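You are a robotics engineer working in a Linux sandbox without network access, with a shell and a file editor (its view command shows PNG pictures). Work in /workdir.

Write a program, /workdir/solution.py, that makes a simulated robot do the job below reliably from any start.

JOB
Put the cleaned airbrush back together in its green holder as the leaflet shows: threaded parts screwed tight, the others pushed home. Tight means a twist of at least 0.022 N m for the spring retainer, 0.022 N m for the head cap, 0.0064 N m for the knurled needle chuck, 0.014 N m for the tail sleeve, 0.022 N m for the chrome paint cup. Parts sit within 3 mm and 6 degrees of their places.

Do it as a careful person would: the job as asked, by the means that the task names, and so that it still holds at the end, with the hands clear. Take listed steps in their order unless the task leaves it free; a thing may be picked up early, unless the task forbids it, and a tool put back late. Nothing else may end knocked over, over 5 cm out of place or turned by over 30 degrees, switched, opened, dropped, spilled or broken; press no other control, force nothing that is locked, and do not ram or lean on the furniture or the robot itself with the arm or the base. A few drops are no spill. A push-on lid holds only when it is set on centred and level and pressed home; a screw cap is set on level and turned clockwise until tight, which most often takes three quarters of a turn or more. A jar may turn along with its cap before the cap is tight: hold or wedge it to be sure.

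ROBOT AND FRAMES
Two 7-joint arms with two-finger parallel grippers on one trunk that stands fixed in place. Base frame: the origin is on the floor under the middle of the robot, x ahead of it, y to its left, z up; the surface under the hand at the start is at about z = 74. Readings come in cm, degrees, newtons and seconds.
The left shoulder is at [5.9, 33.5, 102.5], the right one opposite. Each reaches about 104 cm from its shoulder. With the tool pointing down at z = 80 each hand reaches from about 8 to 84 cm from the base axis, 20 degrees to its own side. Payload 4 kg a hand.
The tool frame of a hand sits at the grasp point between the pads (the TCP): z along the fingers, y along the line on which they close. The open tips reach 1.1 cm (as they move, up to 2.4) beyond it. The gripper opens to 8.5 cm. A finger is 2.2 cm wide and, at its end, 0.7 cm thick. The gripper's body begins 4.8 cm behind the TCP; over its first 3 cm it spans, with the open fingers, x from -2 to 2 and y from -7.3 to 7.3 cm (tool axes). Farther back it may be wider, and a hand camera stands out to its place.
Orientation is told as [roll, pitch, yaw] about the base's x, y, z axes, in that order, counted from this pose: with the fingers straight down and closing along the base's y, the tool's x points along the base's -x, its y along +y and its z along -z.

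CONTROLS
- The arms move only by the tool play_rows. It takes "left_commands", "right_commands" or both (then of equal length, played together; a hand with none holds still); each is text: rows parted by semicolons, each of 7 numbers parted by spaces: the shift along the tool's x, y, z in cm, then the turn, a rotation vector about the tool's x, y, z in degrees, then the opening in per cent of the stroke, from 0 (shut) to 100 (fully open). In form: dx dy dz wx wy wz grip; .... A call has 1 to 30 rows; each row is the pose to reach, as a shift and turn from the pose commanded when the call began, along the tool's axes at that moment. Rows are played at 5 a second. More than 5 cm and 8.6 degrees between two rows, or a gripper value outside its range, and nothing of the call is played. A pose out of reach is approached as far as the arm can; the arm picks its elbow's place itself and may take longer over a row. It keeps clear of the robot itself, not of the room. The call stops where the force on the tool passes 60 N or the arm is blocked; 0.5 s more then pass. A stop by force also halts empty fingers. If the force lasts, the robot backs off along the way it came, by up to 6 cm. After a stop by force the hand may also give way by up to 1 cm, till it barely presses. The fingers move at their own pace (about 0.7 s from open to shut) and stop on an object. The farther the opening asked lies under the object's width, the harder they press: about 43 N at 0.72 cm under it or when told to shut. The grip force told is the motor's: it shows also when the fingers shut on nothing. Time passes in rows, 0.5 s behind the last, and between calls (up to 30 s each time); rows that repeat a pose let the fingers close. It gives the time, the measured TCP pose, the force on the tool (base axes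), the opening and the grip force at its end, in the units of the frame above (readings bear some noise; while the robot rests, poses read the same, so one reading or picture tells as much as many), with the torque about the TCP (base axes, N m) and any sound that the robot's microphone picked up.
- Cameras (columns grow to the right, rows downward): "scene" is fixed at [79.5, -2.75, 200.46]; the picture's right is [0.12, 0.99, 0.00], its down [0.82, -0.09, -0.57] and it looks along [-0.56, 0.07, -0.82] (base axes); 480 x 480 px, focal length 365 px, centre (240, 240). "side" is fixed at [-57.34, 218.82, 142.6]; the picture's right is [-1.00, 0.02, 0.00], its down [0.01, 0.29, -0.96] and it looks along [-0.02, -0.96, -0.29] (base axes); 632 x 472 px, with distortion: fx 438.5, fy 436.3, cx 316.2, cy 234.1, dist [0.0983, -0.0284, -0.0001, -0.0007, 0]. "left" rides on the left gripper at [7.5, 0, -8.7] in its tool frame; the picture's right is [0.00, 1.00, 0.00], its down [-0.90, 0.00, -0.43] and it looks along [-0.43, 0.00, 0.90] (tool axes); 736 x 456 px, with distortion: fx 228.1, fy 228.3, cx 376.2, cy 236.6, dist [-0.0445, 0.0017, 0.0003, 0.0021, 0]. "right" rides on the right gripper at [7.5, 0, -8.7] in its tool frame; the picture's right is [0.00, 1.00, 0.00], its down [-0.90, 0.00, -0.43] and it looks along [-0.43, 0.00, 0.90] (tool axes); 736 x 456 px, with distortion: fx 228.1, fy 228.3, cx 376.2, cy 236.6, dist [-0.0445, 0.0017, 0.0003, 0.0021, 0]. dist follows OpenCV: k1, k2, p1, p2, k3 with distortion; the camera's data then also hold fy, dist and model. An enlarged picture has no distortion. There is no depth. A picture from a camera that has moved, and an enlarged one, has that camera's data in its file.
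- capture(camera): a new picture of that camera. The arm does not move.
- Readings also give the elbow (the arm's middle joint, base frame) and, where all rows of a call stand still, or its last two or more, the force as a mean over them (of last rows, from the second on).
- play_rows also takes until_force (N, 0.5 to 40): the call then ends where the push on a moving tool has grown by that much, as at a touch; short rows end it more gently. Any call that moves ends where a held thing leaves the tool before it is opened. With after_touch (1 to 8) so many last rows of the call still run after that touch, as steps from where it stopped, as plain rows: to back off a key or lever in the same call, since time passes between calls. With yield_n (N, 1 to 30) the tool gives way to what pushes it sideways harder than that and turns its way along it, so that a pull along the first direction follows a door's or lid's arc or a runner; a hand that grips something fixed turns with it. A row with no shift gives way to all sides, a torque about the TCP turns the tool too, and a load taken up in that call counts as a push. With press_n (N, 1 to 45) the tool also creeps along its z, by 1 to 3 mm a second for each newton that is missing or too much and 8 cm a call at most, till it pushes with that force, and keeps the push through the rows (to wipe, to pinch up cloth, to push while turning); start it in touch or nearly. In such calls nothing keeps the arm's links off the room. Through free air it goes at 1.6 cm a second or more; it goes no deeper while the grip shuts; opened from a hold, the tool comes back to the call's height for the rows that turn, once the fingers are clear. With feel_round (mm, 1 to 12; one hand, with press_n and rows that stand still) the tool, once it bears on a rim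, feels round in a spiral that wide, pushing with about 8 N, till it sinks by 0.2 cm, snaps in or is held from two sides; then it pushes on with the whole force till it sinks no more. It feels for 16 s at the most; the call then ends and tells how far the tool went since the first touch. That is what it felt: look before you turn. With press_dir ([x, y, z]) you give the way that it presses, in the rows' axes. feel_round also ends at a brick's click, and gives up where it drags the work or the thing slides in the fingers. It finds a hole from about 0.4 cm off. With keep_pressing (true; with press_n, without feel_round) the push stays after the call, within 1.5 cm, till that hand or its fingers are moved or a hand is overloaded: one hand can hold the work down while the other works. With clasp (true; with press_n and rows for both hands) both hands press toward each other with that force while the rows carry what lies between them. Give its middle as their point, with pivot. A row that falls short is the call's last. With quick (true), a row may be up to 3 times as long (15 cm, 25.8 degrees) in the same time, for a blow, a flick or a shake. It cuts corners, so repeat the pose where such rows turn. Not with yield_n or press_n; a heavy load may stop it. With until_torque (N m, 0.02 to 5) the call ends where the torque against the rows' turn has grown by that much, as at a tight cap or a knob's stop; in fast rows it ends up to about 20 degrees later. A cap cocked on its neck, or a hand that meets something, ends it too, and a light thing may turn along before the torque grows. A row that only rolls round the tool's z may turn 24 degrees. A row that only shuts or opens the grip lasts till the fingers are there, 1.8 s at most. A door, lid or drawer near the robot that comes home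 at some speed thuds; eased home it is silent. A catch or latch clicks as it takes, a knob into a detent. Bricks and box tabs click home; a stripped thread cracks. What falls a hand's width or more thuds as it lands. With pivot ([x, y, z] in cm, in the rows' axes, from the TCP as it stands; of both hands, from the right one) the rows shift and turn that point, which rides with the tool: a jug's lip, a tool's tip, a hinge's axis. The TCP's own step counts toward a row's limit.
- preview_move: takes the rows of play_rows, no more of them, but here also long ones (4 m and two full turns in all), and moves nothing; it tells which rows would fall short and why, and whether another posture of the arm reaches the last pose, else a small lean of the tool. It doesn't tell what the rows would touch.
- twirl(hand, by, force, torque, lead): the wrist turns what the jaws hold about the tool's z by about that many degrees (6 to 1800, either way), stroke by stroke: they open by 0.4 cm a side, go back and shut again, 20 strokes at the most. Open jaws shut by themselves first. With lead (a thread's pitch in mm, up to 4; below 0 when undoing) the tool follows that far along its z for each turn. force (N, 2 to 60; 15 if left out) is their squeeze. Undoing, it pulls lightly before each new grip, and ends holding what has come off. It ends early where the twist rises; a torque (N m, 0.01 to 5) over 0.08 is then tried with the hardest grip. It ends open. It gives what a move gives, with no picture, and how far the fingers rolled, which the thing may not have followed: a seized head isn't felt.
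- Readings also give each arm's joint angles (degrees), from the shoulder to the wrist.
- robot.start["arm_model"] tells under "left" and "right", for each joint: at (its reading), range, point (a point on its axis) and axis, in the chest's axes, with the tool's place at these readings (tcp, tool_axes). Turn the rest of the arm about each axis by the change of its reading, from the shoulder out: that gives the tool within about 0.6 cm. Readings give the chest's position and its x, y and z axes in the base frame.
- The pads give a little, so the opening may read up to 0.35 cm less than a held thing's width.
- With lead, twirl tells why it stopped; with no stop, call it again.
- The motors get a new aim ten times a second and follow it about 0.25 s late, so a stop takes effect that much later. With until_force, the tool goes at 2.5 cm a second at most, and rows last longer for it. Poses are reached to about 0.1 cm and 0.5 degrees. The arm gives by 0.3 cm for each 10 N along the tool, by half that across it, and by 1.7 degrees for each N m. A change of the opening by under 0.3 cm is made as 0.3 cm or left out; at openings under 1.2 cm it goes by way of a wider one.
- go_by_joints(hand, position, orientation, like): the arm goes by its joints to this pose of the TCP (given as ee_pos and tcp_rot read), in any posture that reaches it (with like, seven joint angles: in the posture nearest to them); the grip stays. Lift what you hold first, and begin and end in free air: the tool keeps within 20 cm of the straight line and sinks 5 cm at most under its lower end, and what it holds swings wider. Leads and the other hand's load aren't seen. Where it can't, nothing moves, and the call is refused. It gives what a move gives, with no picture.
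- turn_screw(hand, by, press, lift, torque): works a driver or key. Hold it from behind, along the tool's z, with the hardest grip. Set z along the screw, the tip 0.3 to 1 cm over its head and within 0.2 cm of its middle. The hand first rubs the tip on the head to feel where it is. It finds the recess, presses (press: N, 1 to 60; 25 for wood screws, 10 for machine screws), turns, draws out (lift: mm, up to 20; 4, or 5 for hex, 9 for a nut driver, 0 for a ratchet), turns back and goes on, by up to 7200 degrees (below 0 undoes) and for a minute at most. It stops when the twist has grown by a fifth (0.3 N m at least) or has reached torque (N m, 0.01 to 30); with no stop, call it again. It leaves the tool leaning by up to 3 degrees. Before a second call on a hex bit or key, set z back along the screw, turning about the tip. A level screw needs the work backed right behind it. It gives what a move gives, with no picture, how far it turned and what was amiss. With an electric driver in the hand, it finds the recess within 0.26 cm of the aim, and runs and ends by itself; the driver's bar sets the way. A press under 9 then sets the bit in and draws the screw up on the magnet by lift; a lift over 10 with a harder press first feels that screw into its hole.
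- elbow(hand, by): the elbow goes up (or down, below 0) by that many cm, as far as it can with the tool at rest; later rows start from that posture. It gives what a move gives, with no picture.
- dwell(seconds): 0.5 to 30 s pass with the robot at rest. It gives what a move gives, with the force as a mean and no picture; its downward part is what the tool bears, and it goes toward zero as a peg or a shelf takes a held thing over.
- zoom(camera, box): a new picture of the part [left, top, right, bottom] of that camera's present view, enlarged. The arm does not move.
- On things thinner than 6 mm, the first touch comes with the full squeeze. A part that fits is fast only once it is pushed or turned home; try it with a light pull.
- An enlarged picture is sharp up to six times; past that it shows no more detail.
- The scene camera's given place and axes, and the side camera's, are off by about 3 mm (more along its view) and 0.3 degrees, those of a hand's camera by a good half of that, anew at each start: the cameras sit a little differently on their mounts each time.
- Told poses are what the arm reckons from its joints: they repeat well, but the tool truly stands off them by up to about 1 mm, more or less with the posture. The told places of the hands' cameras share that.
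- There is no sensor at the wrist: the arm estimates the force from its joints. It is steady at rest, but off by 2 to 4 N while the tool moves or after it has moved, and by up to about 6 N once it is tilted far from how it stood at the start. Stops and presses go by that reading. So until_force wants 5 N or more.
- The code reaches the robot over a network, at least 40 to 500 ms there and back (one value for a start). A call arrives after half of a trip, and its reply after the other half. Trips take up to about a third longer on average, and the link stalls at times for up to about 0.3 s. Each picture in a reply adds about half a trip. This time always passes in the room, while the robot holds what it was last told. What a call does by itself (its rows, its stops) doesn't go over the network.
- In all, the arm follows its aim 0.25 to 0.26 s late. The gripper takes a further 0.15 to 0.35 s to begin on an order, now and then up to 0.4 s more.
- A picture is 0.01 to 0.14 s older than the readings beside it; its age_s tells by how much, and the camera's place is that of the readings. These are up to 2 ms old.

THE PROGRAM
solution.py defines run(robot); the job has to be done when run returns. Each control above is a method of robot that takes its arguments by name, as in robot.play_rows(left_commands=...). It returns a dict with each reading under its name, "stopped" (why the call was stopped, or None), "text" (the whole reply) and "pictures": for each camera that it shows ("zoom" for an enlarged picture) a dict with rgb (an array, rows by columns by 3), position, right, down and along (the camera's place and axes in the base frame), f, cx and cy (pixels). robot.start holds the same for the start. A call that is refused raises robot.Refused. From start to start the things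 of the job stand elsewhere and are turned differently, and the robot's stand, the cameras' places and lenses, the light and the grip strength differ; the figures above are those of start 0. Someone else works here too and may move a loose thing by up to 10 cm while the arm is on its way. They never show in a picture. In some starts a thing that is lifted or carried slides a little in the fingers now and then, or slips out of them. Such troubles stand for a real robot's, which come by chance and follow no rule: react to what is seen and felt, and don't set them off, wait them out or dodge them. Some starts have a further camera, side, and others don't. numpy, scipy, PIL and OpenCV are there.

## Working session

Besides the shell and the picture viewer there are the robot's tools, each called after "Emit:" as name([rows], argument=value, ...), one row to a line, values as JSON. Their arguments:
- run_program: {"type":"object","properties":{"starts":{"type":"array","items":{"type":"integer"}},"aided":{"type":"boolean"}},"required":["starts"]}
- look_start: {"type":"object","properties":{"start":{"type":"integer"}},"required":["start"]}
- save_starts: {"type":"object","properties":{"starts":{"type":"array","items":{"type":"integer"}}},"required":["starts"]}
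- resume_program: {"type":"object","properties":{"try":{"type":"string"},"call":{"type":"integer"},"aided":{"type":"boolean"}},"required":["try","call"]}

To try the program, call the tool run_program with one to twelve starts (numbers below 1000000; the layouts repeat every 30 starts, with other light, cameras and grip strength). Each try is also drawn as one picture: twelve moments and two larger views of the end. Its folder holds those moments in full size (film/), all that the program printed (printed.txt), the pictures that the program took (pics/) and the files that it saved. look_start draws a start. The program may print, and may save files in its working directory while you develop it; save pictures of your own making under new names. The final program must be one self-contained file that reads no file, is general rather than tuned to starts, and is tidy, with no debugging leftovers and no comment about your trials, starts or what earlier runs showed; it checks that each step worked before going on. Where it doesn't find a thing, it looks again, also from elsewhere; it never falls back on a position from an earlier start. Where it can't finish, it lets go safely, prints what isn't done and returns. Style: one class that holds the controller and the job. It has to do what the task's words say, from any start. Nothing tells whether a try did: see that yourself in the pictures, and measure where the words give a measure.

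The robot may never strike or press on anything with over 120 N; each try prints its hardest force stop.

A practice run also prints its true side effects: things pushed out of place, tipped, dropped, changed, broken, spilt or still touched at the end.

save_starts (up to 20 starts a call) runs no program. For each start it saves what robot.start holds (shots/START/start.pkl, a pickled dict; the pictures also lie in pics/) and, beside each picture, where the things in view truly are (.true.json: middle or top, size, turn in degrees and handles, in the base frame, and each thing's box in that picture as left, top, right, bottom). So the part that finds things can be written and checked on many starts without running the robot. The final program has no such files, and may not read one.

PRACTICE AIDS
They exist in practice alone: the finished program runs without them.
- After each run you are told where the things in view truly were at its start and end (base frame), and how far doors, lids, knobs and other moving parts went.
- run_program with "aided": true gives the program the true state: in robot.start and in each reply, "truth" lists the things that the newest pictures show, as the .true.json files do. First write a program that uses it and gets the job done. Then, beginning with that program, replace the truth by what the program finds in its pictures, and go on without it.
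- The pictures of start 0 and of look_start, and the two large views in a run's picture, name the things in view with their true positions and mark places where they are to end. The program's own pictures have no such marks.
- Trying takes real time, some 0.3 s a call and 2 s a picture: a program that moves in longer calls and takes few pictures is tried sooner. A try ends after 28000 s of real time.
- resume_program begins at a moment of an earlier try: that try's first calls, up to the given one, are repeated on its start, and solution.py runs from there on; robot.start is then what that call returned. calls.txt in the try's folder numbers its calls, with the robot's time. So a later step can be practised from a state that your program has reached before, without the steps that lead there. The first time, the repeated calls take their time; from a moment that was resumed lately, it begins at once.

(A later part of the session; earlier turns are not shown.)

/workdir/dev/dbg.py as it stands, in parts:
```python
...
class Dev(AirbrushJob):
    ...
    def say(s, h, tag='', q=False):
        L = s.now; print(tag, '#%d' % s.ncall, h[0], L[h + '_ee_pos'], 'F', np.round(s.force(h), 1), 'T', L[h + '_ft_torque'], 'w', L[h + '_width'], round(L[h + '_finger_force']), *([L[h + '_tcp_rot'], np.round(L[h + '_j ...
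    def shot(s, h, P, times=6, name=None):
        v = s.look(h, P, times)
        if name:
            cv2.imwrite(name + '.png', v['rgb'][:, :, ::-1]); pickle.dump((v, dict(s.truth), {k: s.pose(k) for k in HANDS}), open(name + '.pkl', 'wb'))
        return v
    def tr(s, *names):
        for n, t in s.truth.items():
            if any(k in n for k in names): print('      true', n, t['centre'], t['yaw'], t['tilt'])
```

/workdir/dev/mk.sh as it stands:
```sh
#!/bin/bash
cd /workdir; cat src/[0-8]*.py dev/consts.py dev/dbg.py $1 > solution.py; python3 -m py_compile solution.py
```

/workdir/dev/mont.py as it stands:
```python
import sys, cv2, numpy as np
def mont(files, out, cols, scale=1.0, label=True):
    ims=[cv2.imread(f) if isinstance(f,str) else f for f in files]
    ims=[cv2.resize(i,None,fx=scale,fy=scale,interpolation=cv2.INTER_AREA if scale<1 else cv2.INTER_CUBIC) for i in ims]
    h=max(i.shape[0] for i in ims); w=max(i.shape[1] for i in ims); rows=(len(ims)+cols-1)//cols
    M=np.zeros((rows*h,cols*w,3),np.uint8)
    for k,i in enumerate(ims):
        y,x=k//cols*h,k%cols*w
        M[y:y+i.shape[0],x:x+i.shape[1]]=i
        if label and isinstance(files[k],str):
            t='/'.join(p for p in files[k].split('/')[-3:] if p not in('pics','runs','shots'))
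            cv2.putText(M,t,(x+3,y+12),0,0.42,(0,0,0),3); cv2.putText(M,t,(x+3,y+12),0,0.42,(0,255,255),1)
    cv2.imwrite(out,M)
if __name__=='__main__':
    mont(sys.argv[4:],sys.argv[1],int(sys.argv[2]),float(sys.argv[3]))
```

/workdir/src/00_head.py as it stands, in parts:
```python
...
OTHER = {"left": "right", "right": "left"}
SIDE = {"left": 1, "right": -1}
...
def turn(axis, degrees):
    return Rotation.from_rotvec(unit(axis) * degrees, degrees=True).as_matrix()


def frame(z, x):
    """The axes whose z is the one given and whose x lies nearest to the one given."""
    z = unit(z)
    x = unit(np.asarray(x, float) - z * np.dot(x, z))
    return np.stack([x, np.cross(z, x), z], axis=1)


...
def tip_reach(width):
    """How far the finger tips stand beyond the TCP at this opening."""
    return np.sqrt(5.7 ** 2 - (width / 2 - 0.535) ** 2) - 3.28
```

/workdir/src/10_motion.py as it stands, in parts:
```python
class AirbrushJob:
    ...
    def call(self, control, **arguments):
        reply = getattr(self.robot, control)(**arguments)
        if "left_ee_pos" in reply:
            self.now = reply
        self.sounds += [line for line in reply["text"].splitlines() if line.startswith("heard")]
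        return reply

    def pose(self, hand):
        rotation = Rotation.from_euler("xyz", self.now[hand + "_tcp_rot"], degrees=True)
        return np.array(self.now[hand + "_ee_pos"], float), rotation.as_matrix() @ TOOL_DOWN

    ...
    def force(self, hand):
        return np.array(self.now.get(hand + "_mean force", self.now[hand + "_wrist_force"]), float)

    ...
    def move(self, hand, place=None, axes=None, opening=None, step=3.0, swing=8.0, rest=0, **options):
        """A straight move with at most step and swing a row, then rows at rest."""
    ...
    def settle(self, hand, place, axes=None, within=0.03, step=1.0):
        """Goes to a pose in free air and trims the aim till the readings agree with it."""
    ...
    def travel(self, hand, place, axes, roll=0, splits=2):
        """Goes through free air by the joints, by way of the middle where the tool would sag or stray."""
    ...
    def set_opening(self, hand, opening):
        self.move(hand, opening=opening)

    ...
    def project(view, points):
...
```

```bash
cd /workdir; ls runs/016_start7/film runs/016_start7/pics; python3 dev/mont.py v/a.png 2 1 runs/016_start7/c_line_r.png runs/016_start7/d_line_l.png
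cat > dev/e1.py <<'E'
def run(robot):
    j = Dev(robot); L, R = 'left', 'right'; j.opening = {L: 0, R: 0}
    W = frame(Y, Z)
    j.move(R, [33, -19.5, 84], W, step=1, rest=2)
    j.set_opening(L, 3); j.move(L, [33,-9.3,95]); j.move(L, [33, 5, 100])
    j.travel(L, [52, -10, 100], frame(-Z, X)); 
    j.move(L, [48, -14, 90], frame([-0.5,-0.3,-1], [1,0,0]), rest=2)
    j.shot(L, [33, -30, 82], 1.0, 'a')
    j.shot(L, [33, -30, 82], 2.5, 'b')
    r = j.call('zoom', camera='scene', box=[0,220,240,400]); cv2.imwrite('c.png', r['pictures']['zoom']['rgb'][:,:,::-1])
E
dev/mk.sh dev/e1.py
```

```text
runs/016_start7/film:
00_316s.png
01_316s.png
02_316s.png
03_316s.png
04_316s.png
05_316s.png
06_324s.png
07_324s.png
08_324s.png
09_324s.png
10_324s.png
11_324s.png

runs/016_start7/pics:
195_zoom.json
195_zoom.png
196_zoom.json
196_zoom.png
```

View /workdir/v/a.png

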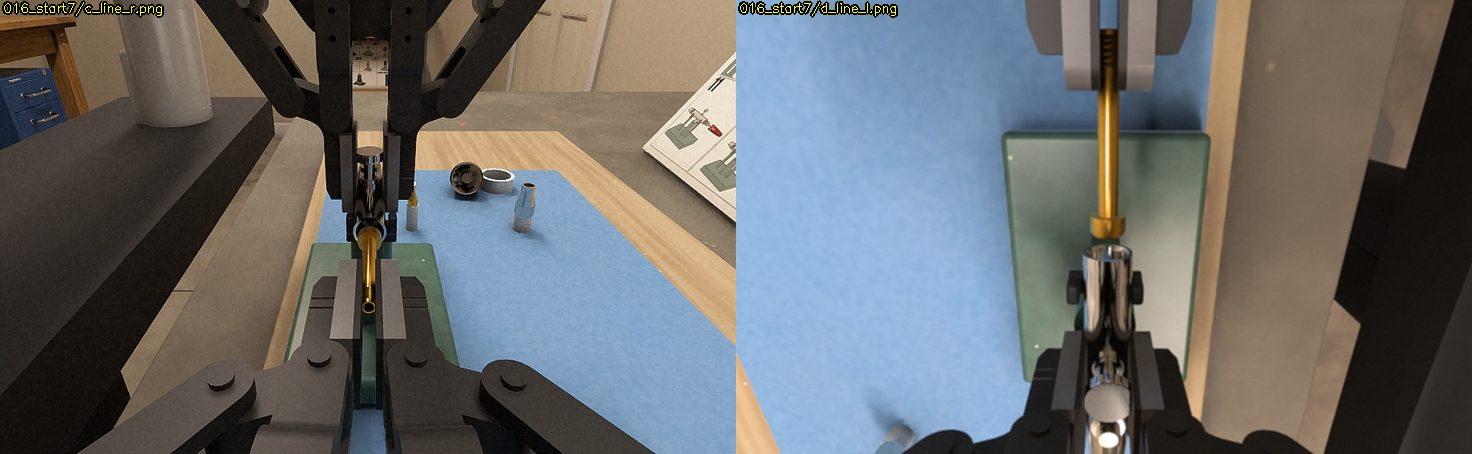

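Emit:
resume_program(try="runs/014_start7", call=149, aided=true)

```text
start 7: the program ran to its end; ended at 343 s after 9 calls; force stops 0; side effects: ab tube is still touched; picture: runs/017_start7/film.png
truly, at the start (base frame, cm): airbrush holder middle [43.0, -11.5, 78.5], turned -90.0 degrees; bare airbrush barrel middle [32.7, -11.8, 75.5], turned 0.0 degrees; return spring middle [46.5, -23.0, 77.0], turned -90.0 degrees; trigger button middle [32.5, -23.0, 77.1], turned -90.0 degrees; needle tube middle [39.5, -23.0, 77.1], turned -90.0 degrees; spring retainer middle [32.5, -30.0, 76.9], turned -90.0 degrees; brass nozzle middle [36.0, 0.0, 77.3], turned -90.0 degrees; head cap middle [44.0, 0.0, 77.2], turned -90.0 degrees; long needle middle [39.5, -36.9, 80.8], turned -90.0 degrees; knurled needle chuck middle [39.5, -30.0, 77.1], turned -90.0 degrees; tail sleeve middle [46.5, -30.0, 77.7], turned -90.0 degrees; chrome paint cup middle [41.3, 6.8, 76.0], turned 75.0 degrees; paint cup lid middle [53.5, -14.4, 75.8], turned -143.0 degrees; airbrush board middle [42.0, -11.5, 76.7], turned -90.0 degrees; airbrush leaflet middle [70.2, -2.8, 87.3], turned -98.0 degrees; orange t-shirt middle [67.3, -65.2, 77.6], its own corners (two of the hem, then the upper outer ends) [[67.8, -73.1, 74.5], [66.9, -65.9, 74.5], [77.1, -60.2, 74.5], [59.6, -70.7, 74.5]], the middle of its top edge [69.6, -56.8, 74.9], 21% lying open
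truly, at the end (base frame, cm): airbrush holder middle [33.1, -9.9, 78.5], turned -90.0 degrees; bare airbrush barrel middle [33.1, -9.4, 80.6], turned 98.0 degrees; return spring middle [46.5, -23.0, 77.0], turned -90.0 degrees; trigger button middle [33.1, -9.9, 83.3], turned -90.0 degrees; needle tube middle [32.9, -15.9, 84.1], turned 63.0 degrees; head cap middle [44.0, 0.0, 77.2], turned -90.0 degrees; long needle middle [39.5, -36.9, 80.8], turned -90.0 degrees; knurled needle chuck middle [39.5, -30.0, 77.1], turned -90.0 degrees; tail sleeve middle [46.5, -30.0, 77.7], turned -90.0 degrees; chrome paint cup middle [41.3, 6.9, 76.1], turned 75.0 degrees; paint cup lid middle [53.5, -14.4, 75.8], turned -143.0 degrees; airbrush board middle [42.0, -11.5, 76.7], turned -90.0 degrees; airbrush leaflet middle [70.2, -2.8, 87.3], turned -98.0 degrees
```

```bash
cd /workdir; python3 dev/mont.py v/a.png 2 1 runs/017_start7/a.png runs/017_start7/b.png runs/017_start7/c.png
```

```text
(no output)
```

View /workdir/v/a.png

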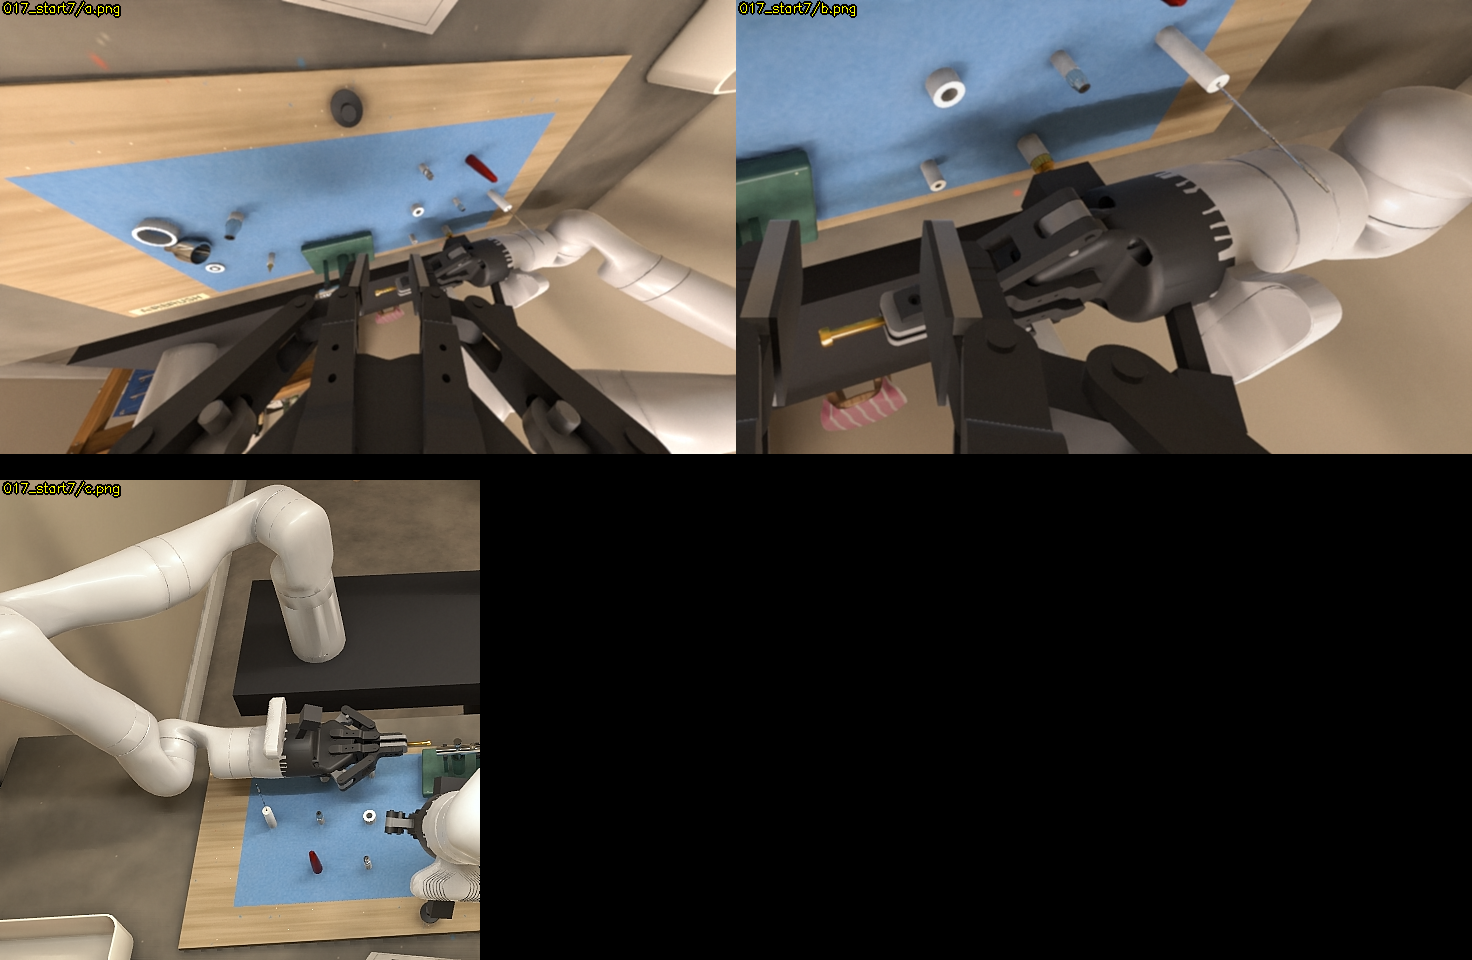

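```bash
cd /workdir; cat > dev/e1.py <<'E'
def run(robot):
    j = Dev(robot); L, R = 'left', 'right'; j.opening = {L: 0, R: 0}
    W = frame(Y, Z)
    j.move(R, [36, -22, 95], W, rest=2)
    j.set_opening(L, 3); j.move(L, [33,-9.3,95]); j.move(L, [33, 10, 105], opening=8.5)
    j.travel(R, [45, -5, 95], frame(Y, -X))
    j.travel(L, [45, 0, 120], frame(-Z, -Y))
    j.move(L, [45, -6, 116], turn(X, -25) @ frame(-Z, -Y), rest=2)
    for k, a in enumerate((-90, 0, 90)):
        j.move(R, None, turn(Y, a) @ W, rest=2); j.say(R, 'r', 1)
        v = j.shot(L, [45, -18, 95], 2.0, f'a{k}')
        im = v['rgb'][:, :, ::-1].copy(); P, A = j.pose(R)
        for b in range(0, 32, 2):
            for s in range(-10, 11, 2):
                p = j.project(v, P - A[:, 2] * b + X * s); cv2.circle(im, tuple(int(round(x)) for x in p), 1, (0, 255, 255) if b % 10 and s else (0, 0, 255), -1)
        cv2.imwrite(f'g{k}.png', im)
E
dev/mk.sh dev/e1.py
```

```text
(no output)
```

Emit:
resume_program(try="runs/014_start7", call=149)

```text
start 7: the program ran to its end; ended at 346 s after 13 calls; force stops 0; side effects: ab tube is still touched; picture: runs/018_start7/film.png
truly, at the start (base frame, cm): airbrush holder middle [43.0, -11.5, 78.5], turned -90.0 degrees; bare airbrush barrel middle [32.7, -11.8, 75.5], turned 0.0 degrees; return spring middle [46.5, -23.0, 77.0], turned -90.0 degrees; trigger button middle [32.5, -23.0, 77.1], turned -90.0 degrees; needle tube middle [39.5, -23.0, 77.1], turned -90.0 degrees; spring retainer middle [32.5, -30.0, 76.9], turned -90.0 degrees; brass nozzle middle [36.0, 0.0, 77.3], turned -90.0 degrees; head cap middle [44.0, 0.0, 77.2], turned -90.0 degrees; long needle middle [39.5, -36.9, 80.8], turned -90.0 degrees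; knurled needle chuck middle [39.5, -30.0, 77.1], turned -90.0 degrees; tail sleeve middle [46.5, -30.0, 77.7], turned -90.0 degrees; chrome paint cup middle [41.3, 6.8, 76.0], turned 75.0 degrees; paint cup lid middle [53.5, -14.4, 75.8], turned -143.0 degrees; airbrush board middle [42.0, -11.5, 76.7], turned -90.0 degrees; airbrush leaflet middle [70.2, -2.8, 87.3], turned -98.0 degrees; orange t-shirt middle [67.3, -65.2, 77.6], its own corners (two of the hem, then the upper outer ends) [[67.8, -73.1, 74.5], [66.9, -65.9, 74.5], [77.1, -60.2, 74.5], [59.6, -70.7, 74.5]], the middle of its top edge [69.6, -56.8, 74.9], 21% lying open
truly, at the end (base frame, cm): airbrush holder middle [33.1, -9.9, 78.5], turned -90.0 degrees; bare airbrush barrel middle [33.1, -9.4, 80.6], turned 95.0 degrees; return spring middle [46.5, -23.0, 77.0], turned -90.0 degrees; trigger button middle [33.1, -9.9, 83.3], turned -90.0 degrees; needle tube middle [44.8, -1.5, 95.2], turned -179.0 degrees; spring retainer middle [32.5, -30.0, 76.9], turned -90.0 degrees; brass nozzle middle [36.0, 0.0, 77.3], turned -90.0 degrees; head cap middle [44.0, 0.0, 77.2], turned -90.0 degrees; long needle middle [39.5, -36.9, 80.8], turned -90.0 degrees; tail sleeve middle [46.5, -30.0, 77.7], turned -90.0 degrees; chrome paint cup middle [41.3, 6.9, 76.1], turned 75.0 degrees; paint cup lid middle [53.5, -14.4, 75.8], turned -143.0 degrees; airbrush board middle [42.0, -11.5, 76.7], turned -90.0 degrees; airbrush leaflet middle [70.2, -2.8, 87.3], turned -98.0 degrees
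r #8 r [45.03, -5.04, 95.03] F [-4.4 -2.   1.9] T [-0.1, -0.28, -0.65] w 0.43 41 [89.9, 0.0, 0.1] [-14.  57. -14. 116.  98. -80.  81.]
r #10 r [45.01, -5.01, 94.98] F [-4.9 -0.2  2.5] T [-0.35, -0.19, -0.65] w 0.43 41 [175.8, 89.8, 85.9] [-11.  57.  -9. 116.  97. -83.  -8.]
r #12 r [44.98, -5.01, 94.99] F [-4.3 -0.6  2.2] T [-0.11, -0.21, -0.66] w 0.43 41 [-90.0, 0.0, -180.0] [ -8.  56.  -5. 116.  96. -86. -98.]
```

```bash
cd /workdir; python3 dev/mont.py v/a.png 2 1 runs/018_start7/g?.png runs/018_start7/a0.png
```

```text
(no output)
```

View /workdir/v/a.png

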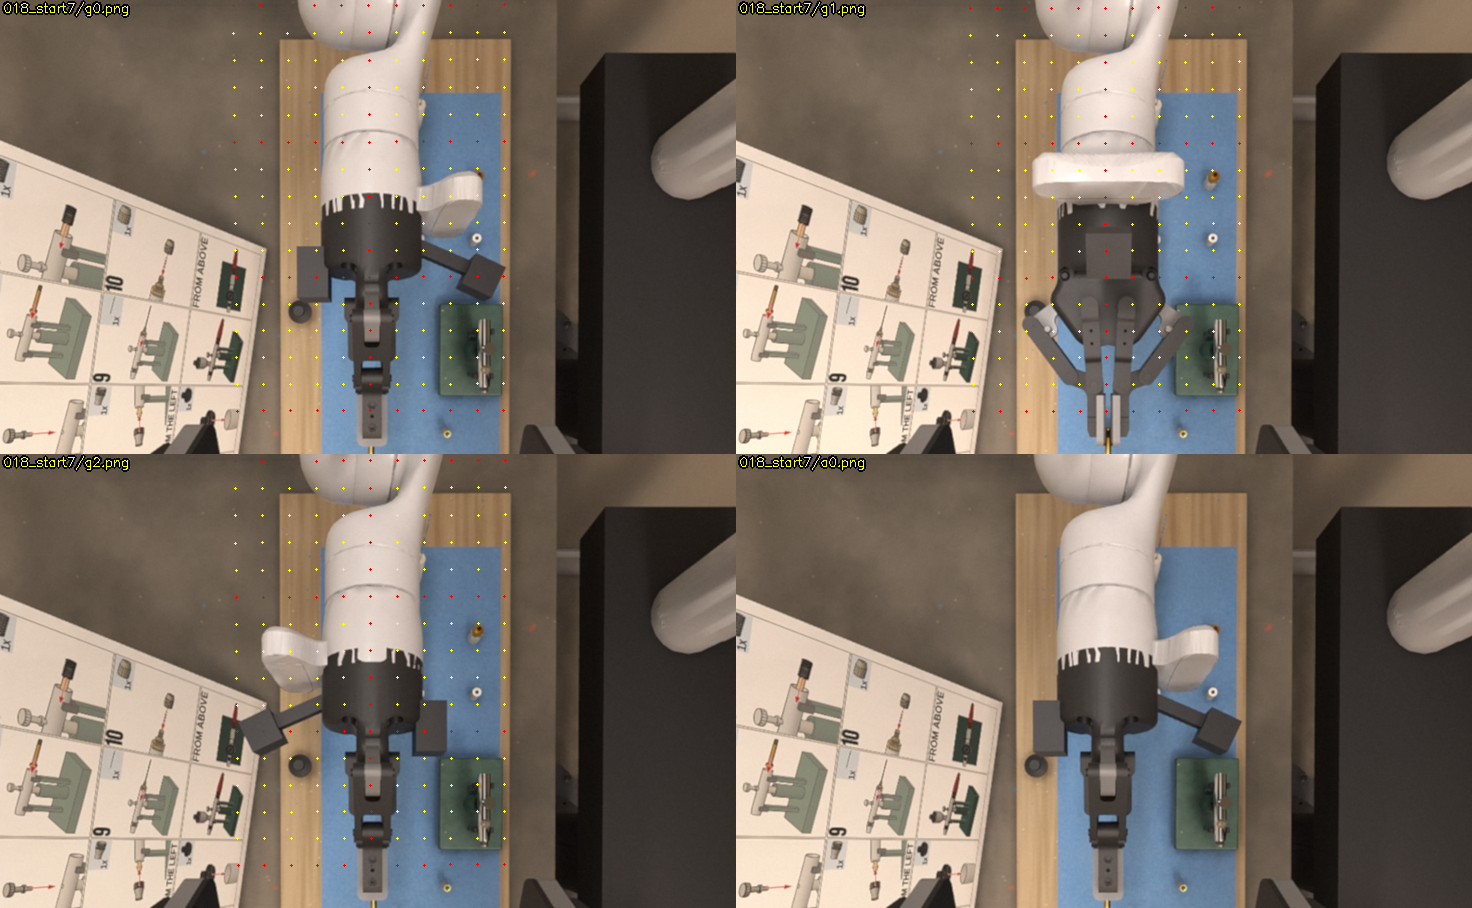

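```bash
cd /workdir; cat > dev/e1.py <<'E'
def run(robot):
    j = Dev(robot); L, R = 'left', 'right'; j.opening = {L: 0, R: 0}
    T = turn(X, -4); piv = np.array([33, -7.05, 82.05]); P, A = j.pose(L)
    j.move(L, piv + T @ (P - piv) + [0, 0.1, 0.05], T @ A, step=0.2, swing=1, rest=3); j.say(L, 'tilted', 1)
    d = T @ Y; hole = piv + T @ np.array([0, -5.8, 0]) + [0, 0.1, 0.05]; W = frame(d, Z); print(hole)
    j.settle(R, hole - d * 6.5 - Z * 0.12, W); j.say(R, 'in line', 1)
    j.shot(R, hole, 6, 'a_r'); j.shot(L, hole, 6, 'a_l'); j.tr('barrel', 'tube')
    j.settle(R, hole - d * 6.5 - Z * 0.12, turn(d, -60) @ W); j.say(R, 'in line', 1)
    j.shot(R, hole, 6, 'b_r'); j.shot(L, hole, 6, 'b_l'); j.tr('barrel', 'tube')
    j.settle(R, hole - d * 6.5 - Z * 0.12, W); j.say(R, 'in line', 1)
    for k in range(16):
        j.move(R, j.aim[R][0] + d * 0.25, step=0.1, rest=2); j.say(R, '%.2f' % (0.25 * k + .25))
        if k % 4 == 3: j.shot(L, hole, 4, f'c_l{k:02d}'); j.tr('tube')
        if abs(j.force(R)[1]) > 22: break
    j.shot(L, hole, 4, f'd_l'); j.tr('barrel', 'tube')
E
dev/mk.sh dev/e1.py
```

```text
(no output)
```

Emit:
resume_program(try="runs/014_start7", call=149, aided=true)

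```text
start 7: the program ran to its end; ended at 381 s after 43 calls; force stops 0; side effects: ab body is still touched; ab trigger is still touched; ab tube is still touched; picture: runs/019_start7/film.png
truly, at the start (base frame, cm): airbrush holder middle [43.0, -11.5, 78.5], turned -90.0 degrees; bare airbrush barrel middle [32.7, -11.8, 75.5], turned 0.0 degrees; return spring middle [46.5, -23.0, 77.0], turned -90.0 degrees; trigger button middle [32.5, -23.0, 77.1], turned -90.0 degrees; needle tube middle [39.5, -23.0, 77.1], turned -90.0 degrees; spring retainer middle [32.5, -30.0, 76.9], turned -90.0 degrees; brass nozzle middle [36.0, 0.0, 77.3], turned -90.0 degrees; head cap middle [44.0, 0.0, 77.2], turned -90.0 degrees; long needle middle [39.5, -36.9, 80.8], turned -90.0 degrees; knurled needle chuck middle [39.5, -30.0, 77.1], turned -90.0 degrees; tail sleeve middle [46.5, -30.0, 77.7], turned -90.0 degrees; chrome paint cup middle [41.3, 6.8, 76.0], turned 75.0 degrees; paint cup lid middle [53.5, -14.4, 75.8], turned -143.0 degrees; airbrush board middle [42.0, -11.5, 76.7], turned -90.0 degrees; airbrush leaflet middle [70.2, -2.8, 87.3], turned -98.0 degrees; orange t-shirt middle [67.3, -65.2, 77.6], its own corners (two of the hem, then the upper outer ends) [[67.8, -73.1, 74.5], [66.9, -65.9, 74.5], [77.1, -60.2, 74.5], [59.6, -70.7, 74.5]], the middle of its top edge [69.6, -56.8, 74.9], 21% lying open
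truly, at the end (base frame, cm): airbrush holder middle [33.1, -9.8, 78.6], turned -90.0 degrees; bare airbrush barrel middle [33.0, -9.3, 80.9], turned 96.0 degrees; return spring middle [46.5, -23.0, 77.0], turned -90.0 degrees; trigger button middle [33.0, -9.5, 83.6], turned -91.0 degrees; needle tube middle [33.0, -12.3, 82.5], turned -91.0 degrees; head cap middle [44.0, 0.0, 77.2], turned -90.0 degrees; tail sleeve middle [46.5, -30.0, 77.7], turned -90.0 degrees; chrome paint cup middle [41.3, 6.9, 76.1], turned 75.0 degrees; paint cup lid middle [53.5, -14.4, 75.8], turned -143.0 degrees; airbrush board middle [42.0, -11.5, 76.7], turned -90.0 degrees; airbrush leaflet middle [70.2, -2.8, 87.3], turned -98.0 degrees
0.15, -0.1, -0.13] w 1.27 43 [0.2, 4.0, 89.9] [  86.   44.   50.   97.  136.  -56. -109.]
[ 33.   -12.74  82.5 ]
in line #8 r [33.01, -19.2, 82.83] F [-3.9 -0.6  1.9] T [-0.09, -0.34, -0.75] w 0.43 41 [-3.1, 86.2, -93.1] [-42.  74. -11. 122. 125. -69.   6.]
      true bare airbrush barrel [33.0, -9.3, 80.8] 101.0 86
      true needle tube [33.0, -15.6, 82.8] -94.0 86
in line #12 r [32.99, -19.21, 82.85] F [-4.2 -0.5  3. ] T [-0.4, -0.03, -0.59] w 0.43 41 [85.4, 29.8, -2.3] [-53.  77. -25. 122. 134. -57.  56.]
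      true bare airbrush barrel [33.0, -9.3, 80.8] 100.0 86
      true needle tube [33.0, -15.6, 82.8] -2.0 86
in line #22 r [33.03, -19.23, 82.84] F [-5.4 -0.7  2.3] T [-0.38, -0.48, -0.86] w 0.43 41 [-1.6, 85.8, -91.5] [-41.  73. -11. 122. 126. -69.   6.]
0.25 #23 r [32.94, -19.02, 82.83] F [-4.6 -1.4  2.3] T [-0.21, -0.12, -0.77] w 0.43 41
0.50 #24 r [33.0, -18.76, 82.79] F [-4.5 -0.6  3. ] T [-0.52, -0.27, -0.76] w 0.43 41
0.75 #25 r [32.98, -18.51, 82.79] F [-4.1 -1.3  2.8] T [-0.41, -0.28, -0.73] w 0.43 40
1.00 #26 r [33.03, -18.25, 82.77] F [-4.1 -2.5  2.4] T [-0.42, -0.38, -0.64] w 0.43 42
      true needle tube [33.0, -14.6, 82.7] -92.0 86
1.25 #28 r [32.99, -18.02, 82.77] F [-2.7 -1.4  2.8] T [-0.32, -0.33, -0.69] w 0.43 40
1.50 #29 r [33.03, -17.74, 82.75] F [-3.6 -0.7  2.2] T [-0.22, -0.27, -0.6] w 0.43 41
1.75 #30 r [33.0, -17.5, 82.74] F [-4.  -1.   2.7] T [-0.31, -0.3, -0.84] w 0.43 41
2.00 #31 r [33.01, -17.25, 82.7] F [-5.2 -0.3  2.6] T [-0.37, -0.36, -0.78] w 0.43 40
      true needle tube [32.9, -13.6, 82.6] -92.0 86
2.25 #33 r [33.0, -17.04, 82.69] F [-4.4 -0.9  2.6] T [-0.33, -0.45, -0.76] w 0.43 41
2.50 #34 r [33.0, -16.75, 82.66] F [-5.3 -1.2  2.6] T [-0.19, -0.39, -0.86] w 0.43 41
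2.75 #35 r [33.0, -16.54, 82.66] F [-5.  -1.7  1.7] T [-0.13, -0.31, -0.77] w 0.43 41
3.00 #36 r [33.03, -16.21, 82.65] F [-3.9 -1.5  2.1] T [-0.29, -0.38, -0.88] w 0.43 41
      true needle tube [33.0, -12.6, 82.5] -92.0 86
3.25 #38 r [33.01, -16.07, 82.61] F [-3.1 -3.9  3.6] T [-0.61, -0.4, -0.6] w 0.43 41
3.50 #39 r [33.03, -16.04, 82.58] F [-3.6 -8.2  4.6] T [-0.43, -0.27, -0.53] w 0.43 41
   >> 40 heard: snap
3.75 #40 r [33.04, -15.93, 82.57] F [ -3.9 -11.1   4.4] T [-0.25, -0.42, -0.67] w 0.43 41
4.00 #41 r [33.07, -15.87, 82.59] F [ -5.8 -17.3   6. ] T [-0.24, -0.44, -0.66] w 0.43 40
      true needle tube [33.0, -12.3, 82.5] -91.0 86
      true bare airbrush barrel [33.0, -9.3, 80.9] 96.0 86
      true needle tube [33.0, -12.3, 82.5] -91.0 86
```

```bash
cd /workdir; d=runs/019_start7; python3 dev/mont.py v/a.png 2 1 $d/a_r.png $d/a_l.png $d/b_r.png $d/b_l.png $d/c_l07.png $d/d_l.png
```

```text
(no output)
```

View /workdir/v/a.png

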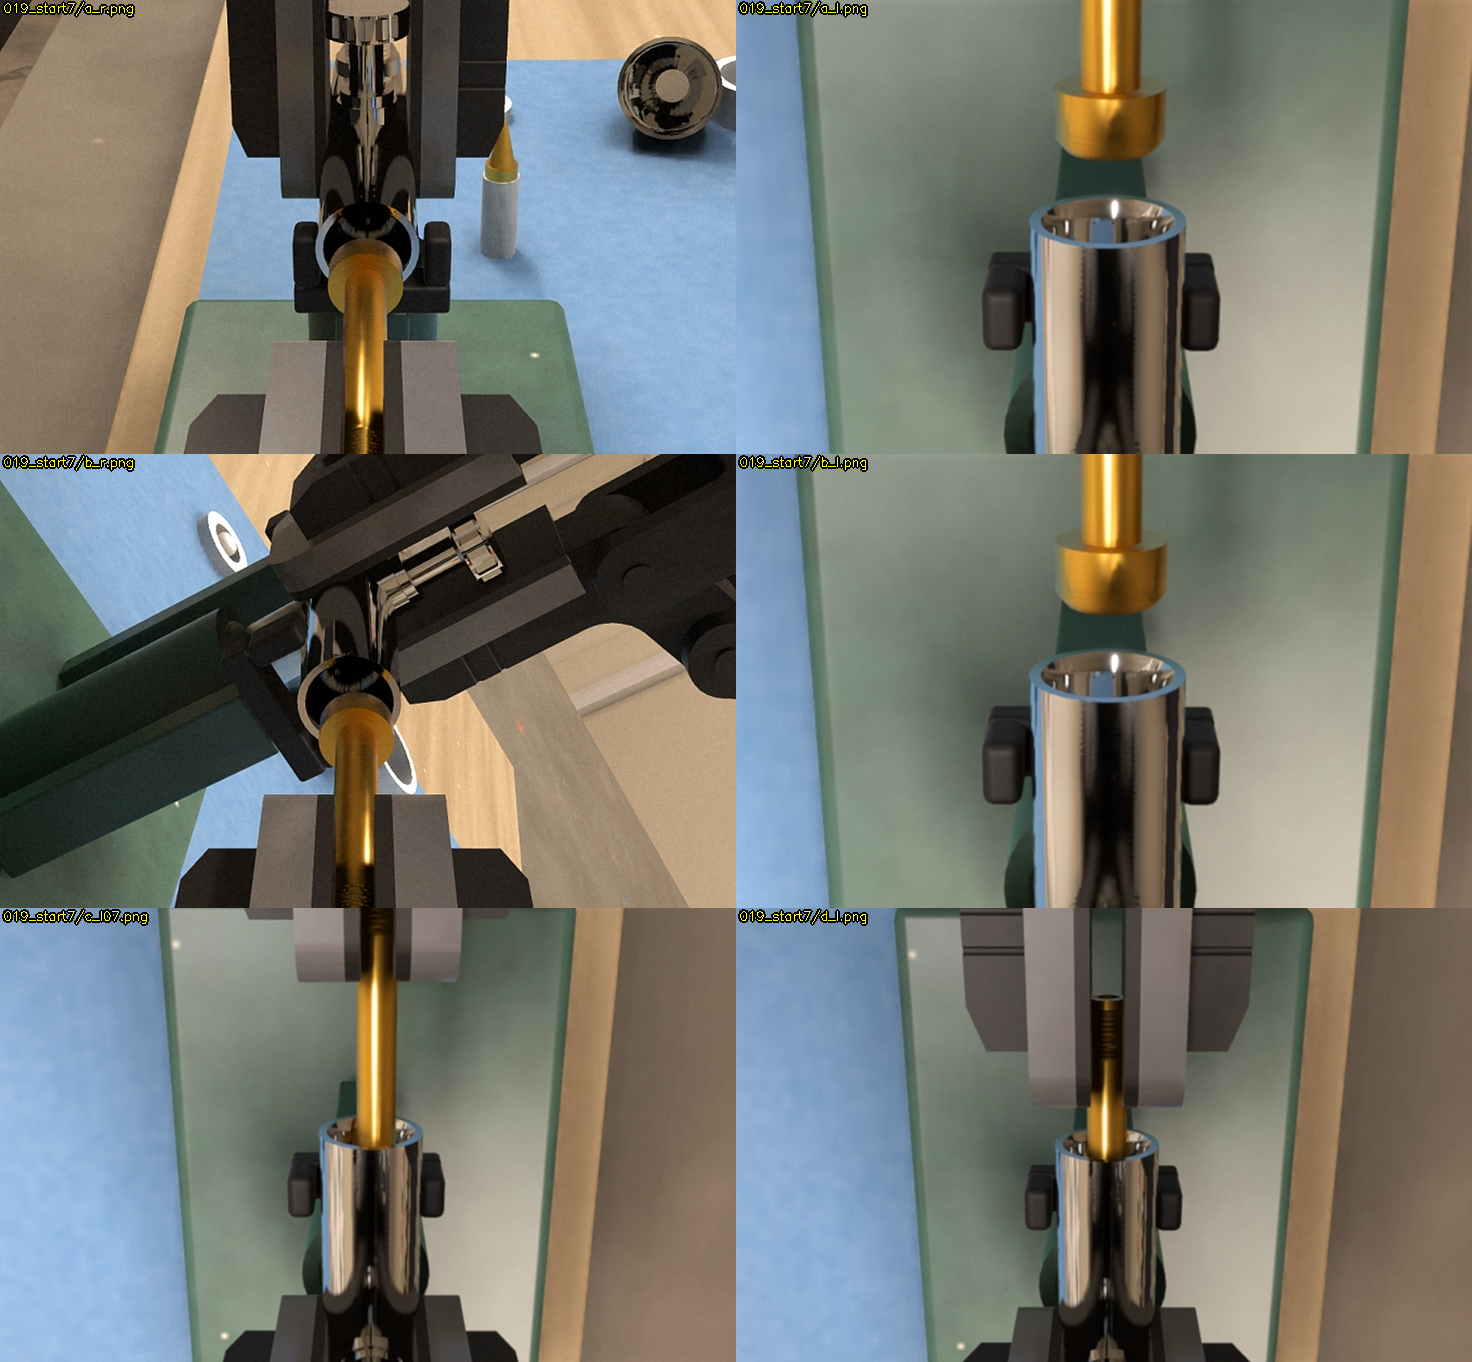

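```bash
cd /workdir; tail -2 runs/019_start7/calls.txt; cat > dev/x.py <<'E'
L, R = 'left', 'right'
T4 = turn(X, -4); D = T4 @ Y; HOLE = np.array([33, -12.74, 82.5]) - Z * 0.12; W = frame(D, Z)
def leave(j, h=R, d=D, op=2.0, back=4):
    j.move(h, j.pose(h)[0]); j.set_opening(h, op); j.move(h, j.aim[h][0] - d * back, step=1); j.move(h, j.aim[h][0] - d * 3 + Z * 12)
def pick(j, name, xy, top, hold, dia, h=R, grip=0):
    A = frame(-Z, -SIDE[h] * Y); z = top - hold + tip_reach(dia)
    j.travel(h, [*xy, 97], A); j.move(h, [*xy, z + 4], opening=dia + 1.2)
    j.settle(h, [*xy, z]); j.shot(h, [*xy, top - 1], 6, name + '_pick'); j.set_opening(h, grip); j.say(h, 'gripped')
    j.move(h, [*xy, z + 3], step=0.5); j.say(h, 'lifted'); j.shot(h, [*xy, top + 1], 6, name + '_held'); j.move(h, [*xy, 97]); j.tr(name)
def bring(j, name, P, h=R, A=W, at=HOLE):
    d = A[:, 2]
    j.travel(h, [max(P[0], 35), P[1] - d[1] * 5, 95], A, 80); j.move(h, P - d * 2 + Z * 3); j.settle(h, P, A); j.say(h, 'in line')
    j.shot(h, at, 6, name + '_w'); j.shot(OTHER[h], at, 4, name + '_s'); j.tr(name)
def creep(j, name, n, step=0.25, limit=18, h=R, d=D):
    f0 = j.force(h) @ d
    for k in range(n):
        j.move(h, j.aim[h][0] + d * step, step=0.1, rest=2); j.say(h, '%.2f' % (step * k + step))
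        if f0 - j.force(h) @ d > limit: break
    j.shot(OTHER[h], j.pose(h)[0] + d * 3, 4, name + '_in'); j.tr(name)
E
cat > dev/e1.py <<'E'
def run(robot):
    j = Dev(robot); j.opening = {L: 0, R: 0}
    leave(j); j.shot(L, HOLE, 4, 'tube_free'); j.tr('tube', 'barrel')
    pick(j, 'spring', (46.5, -23), 77.7, 0.6, 0.8)
    bring(j, 'spring', HOLE - D * (1.75 + 0.5 + 0.8 + 2.42))
    creep(j, 'spring', 14)
    leave(j); j.shot(L, HOLE, 4, 'spring_free'); j.tr('tube', 'barrel', 'spring')
    pick(j, 'retainer', (32.5, -30), 77.7, 0.7, 1.2)
    bring(j, 'retainer', HOLE - D * (1.75 + 0.5 + 1.0 + 2.42))
    creep(j, 'retainer', 14, limit=8)
    j.tr('spring')
E
sed -i 's#dev/dbg.py $1#dev/dbg.py "$@"#' dev/mk.sh; dev/mk.sh dev/x.py dev/e1.py
```

```text
191 380.0 s zoom
192 380.5 s zoom
```

Emit:
resume_program(try="runs/019_start7", call=192, aided=true)

```text
start 7: the program ran to its end; ended at 533 s after 93 calls; force stops 0; side effects: ab body is still touched; ab retainer is still touched; picture: runs/020_start7/film.png
truly, at the start (base frame, cm): airbrush holder middle [43.0, -11.5, 78.5], turned -90.0 degrees; bare airbrush barrel middle [32.7, -11.8, 75.5], turned 0.0 degrees; return spring middle [46.5, -23.0, 77.0], turned -90.0 degrees; trigger button middle [32.5, -23.0, 77.1], turned -90.0 degrees; needle tube middle [39.5, -23.0, 77.1], turned -90.0 degrees; spring retainer middle [32.5, -30.0, 76.9], turned -90.0 degrees; brass nozzle middle [36.0, 0.0, 77.3], turned -90.0 degrees; head cap middle [44.0, 0.0, 77.2], turned -90.0 degrees; long needle middle [39.5, -36.9, 80.8], turned -90.0 degrees; knurled needle chuck middle [39.5, -30.0, 77.1], turned -90.0 degrees; tail sleeve middle [46.5, -30.0, 77.7], turned -90.0 degrees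; chrome paint cup middle [41.3, 6.8, 76.0], turned 75.0 degrees; paint cup lid middle [53.5, -14.4, 75.8], turned -143.0 degrees; airbrush board middle [42.0, -11.5, 76.7], turned -90.0 degrees; airbrush leaflet middle [70.2, -2.8, 87.3], turned -98.0 degrees; orange t-shirt middle [67.3, -65.2, 77.6], its own corners (two of the hem, then the upper outer ends) [[67.8, -73.1, 74.5], [66.9, -65.9, 74.5], [77.1, -60.2, 74.5], [59.6, -70.7, 74.5]], the middle of its top edge [69.6, -56.8, 74.9], 21% lying open
truly, at the end (base frame, cm): airbrush holder middle [33.1, -9.9, 78.5], turned -90.0 degrees; bare airbrush barrel middle [33.0, -9.3, 80.8], turned 93.0 degrees; return spring middle [33.0, -12.4, 82.4], turned -20.0 degrees; trigger button middle [33.0, -9.6, 83.5], turned -91.0 degrees; needle tube middle [33.0, -12.4, 82.5], turned -96.0 degrees; spring retainer middle [33.0, -15.2, 82.6], turned -92.0 degrees; head cap middle [44.0, 0.0, 77.2], turned -90.0 degrees; tail sleeve middle [46.5, -30.0, 77.7], turned -90.0 degrees; chrome paint cup middle [41.3, 6.8, 76.1], turned 76.0 degrees; paint cup lid middle [53.5, -14.5, 75.8], turned -143.0 degrees; airbrush board middle [42.0, -11.5, 76.7], turned -90.0 degrees; airbrush leaflet middle [70.2, -2.8, 87.3], turned -98.0 degrees
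 T [-0.36, -0.38, -0.55] w 0.81 44
      true return spring [33.0, -15.6, 82.7] -82.0 85
0.25 #37 r [33.03, -17.92, 82.76] F [-4.2 -1.4  2.6] T [-0.39, -0.31, -0.64] w 0.81 44
0.50 #38 r [32.99, -17.67, 82.75] F [-4.5 -1.9  2.7] T [-0.3, -0.17, -0.78] w 0.81 44
0.75 #39 r [33.05, -17.43, 82.72] F [-4.6 -0.5  1.2] T [-0.05, -0.37, -0.74] w 0.81 44
1.00 #40 r [33.05, -17.2, 82.73] F [-5.1 -1.3  2.5] T [-0.46, -0.26, -0.97] w 0.81 44
1.25 #41 r [32.98, -16.97, 82.71] F [-3.5 -2.8  2.5] T [-0.16, -0.35, -0.51] w 0.81 44
1.50 #42 r [33.04, -16.71, 82.7] F [-4.7 -3.2  2.6] T [-0.42, -0.25, -0.98] w 0.81 44
1.75 #43 r [33.04, -16.42, 82.68] F [-4.2 -1.9  2.2] T [-0.42, -0.33, -0.69] w 0.81 44
2.00 #44 r [33.04, -16.23, 82.67] F [-3.7 -1.3  1.4] T [-0.33, -0.36, -0.76] w 0.81 44
2.25 #45 r [33.0, -15.95, 82.65] F [-5.6 -1.6  1.9] T [-0.2, -0.41, -0.94] w 0.81 44
2.50 #46 r [33.05, -15.71, 82.62] F [-5.5 -1.4  2.6] T [-0.21, -0.33, -0.99] w 0.81 44
2.75 #47 r [33.02, -15.44, 82.61] F [-5.2 -1.7  2. ] T [-0.25, -0.31, -0.76] w 0.81 44
3.00 #48 r [33.01, -15.27, 82.59] F [-5.4 -2.4  2.8] T [-0.33, -0.41, -0.89] w 0.81 44
3.25 #49 r [33.03, -15.23, 82.58] F [-4.8 -8.5  4.5] T [-0.3, -0.4, -0.81] w 0.81 44
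3.50 #50 r [33.03, -15.22, 82.55] F [ -5.9 -14.3   7. ] T [-0.33, -0.4, -0.84] w 0.81 44
      true return spring [33.0, -12.6, 82.5] -81.0 85
      true bare airbrush barrel [33.0, -9.4, 80.8] 94.0 86
      true return spring [33.0, -12.6, 82.4] -21.0 86
      true needle tube [33.0, -12.4, 82.5] -94.0 86
gripped #70 r [32.56, -30.02, 79.45] F [-0.5  1.6  0.4] T [-0.41, -0.51, -0.11] w 1.21 44
lifted #71 r [32.5, -30.02, 82.45] F [-1.6  0.3 -1.2] T [-0.25, -0.39, 0.09] w 1.21 44
      true spring retainer [32.3, -30.0, 94.4] -90.0 6
in line #85 r [33.03, -18.41, 82.78] F [-3.5 -0.8  2.3] T [-0.34, -0.31, -0.64] w 1.21 44
      true spring retainer [33.0, -15.8, 82.7] -92.0 86
0.25 #88 r [32.96, -18.16, 82.79] F [-5.  -1.4  2.4] T [-0.24, -0.46, -0.87] w 1.21 44
0.50 #89 r [32.99, -17.95, 82.79] F [-4.4 -1.3  3.1] T [-0.37, -0.4, -0.89] w 1.21 44
0.75 #90 r [32.99, -17.71, 82.7] F [-5.  -1.9  2.6] T [-0.31, -0.05, -0.75] w 1.21 44
1.00 #91 r [33.01, -17.7, 82.69] F [-6.1 -8.4  3.9] T [-0.28, -0.05, -0.71] w 1.21 44
1.25 #92 r [33.02, -17.67, 82.68] F [ -5.4 -12.2   4.8] T [-0.25, -0.05, -0.77] w 1.21 44
      true spring retainer [33.0, -15.2, 82.6] -92.0 86
      true return spring [33.0, -12.4, 82.4] -20.0 86
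      true spring retainer [33.0, -15.2, 82.6] -92.0 86
```

```bash
cd /workdir; d=runs/020_start7; head -14 $d/printed.txt; python3 dev/mont.py v/a.png 3 0.7 $d/spring_pick.png $d/spring_held.png $d/spring_w.png $d/spring_s.png $d/spring_in.png $d/spring_free.png $d/retainer_pick.png $d/retainer_held.png $d/retainer_w.png $d/retainer_s.png $d/retainer_in.png $d/tube_free.png
```

```text
      true bare airbrush barrel [33.0, -9.3, 80.8] 97.0 86
      true needle tube [33.0, -12.3, 82.5] -92.0 86
gripped #20 r [46.66, -22.98, 79.56] F [-0.8  0.3 -0.4] T [-0.26, -0.43, 0.1] w 0.81 44
lifted #21 r [46.52, -22.99, 82.52] F [-0.8 -0.2 -0.7] T [-0.25, -0.27, -0.14] w 0.81 44
      true return spring [46.3, -23.1, 94.5] -90.0 2
in line #34 r [33.01, -18.17, 82.76] F [-4.8 -1.2  3.3] T [-0.36, -0.38, -0.55] w 0.81 44
      true return spring [33.0, -15.6, 82.7] -82.0 85
0.25 #37 r [33.03, -17.92, 82.76] F [-4.2 -1.4  2.6] T [-0.39, -0.31, -0.64] w 0.81 44
0.50 #38 r [32.99, -17.67, 82.75] F [-4.5 -1.9  2.7] T [-0.3, -0.17, -0.78] w 0.81 44
0.75 #39 r [33.05, -17.43, 82.72] F [-4.6 -0.5  1.2] T [-0.05, -0.37, -0.74] w 0.81 44
1.00 #40 r [33.05, -17.2, 82.73] F [-5.1 -1.3  2.5] T [-0.46, -0.26, -0.97] w 0.81 44
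1.25 #41 r [32.98, -16.97, 82.71] F [-3.5 -2.8  2.5] T [-0.16, -0.35, -0.51] w 0.81 44
1.50 #42 r [33.04, -16.71, 82.7] F [-4.7 -3.2  2.6] T [-0.42, -0.25, -0.98] w 0.81 44
1.75 #43 r [33.04, -16.42, 82.68] F [-4.2 -1.9  2.2] T [-0.42, -0.33, -0.69] w 0.81 44
```

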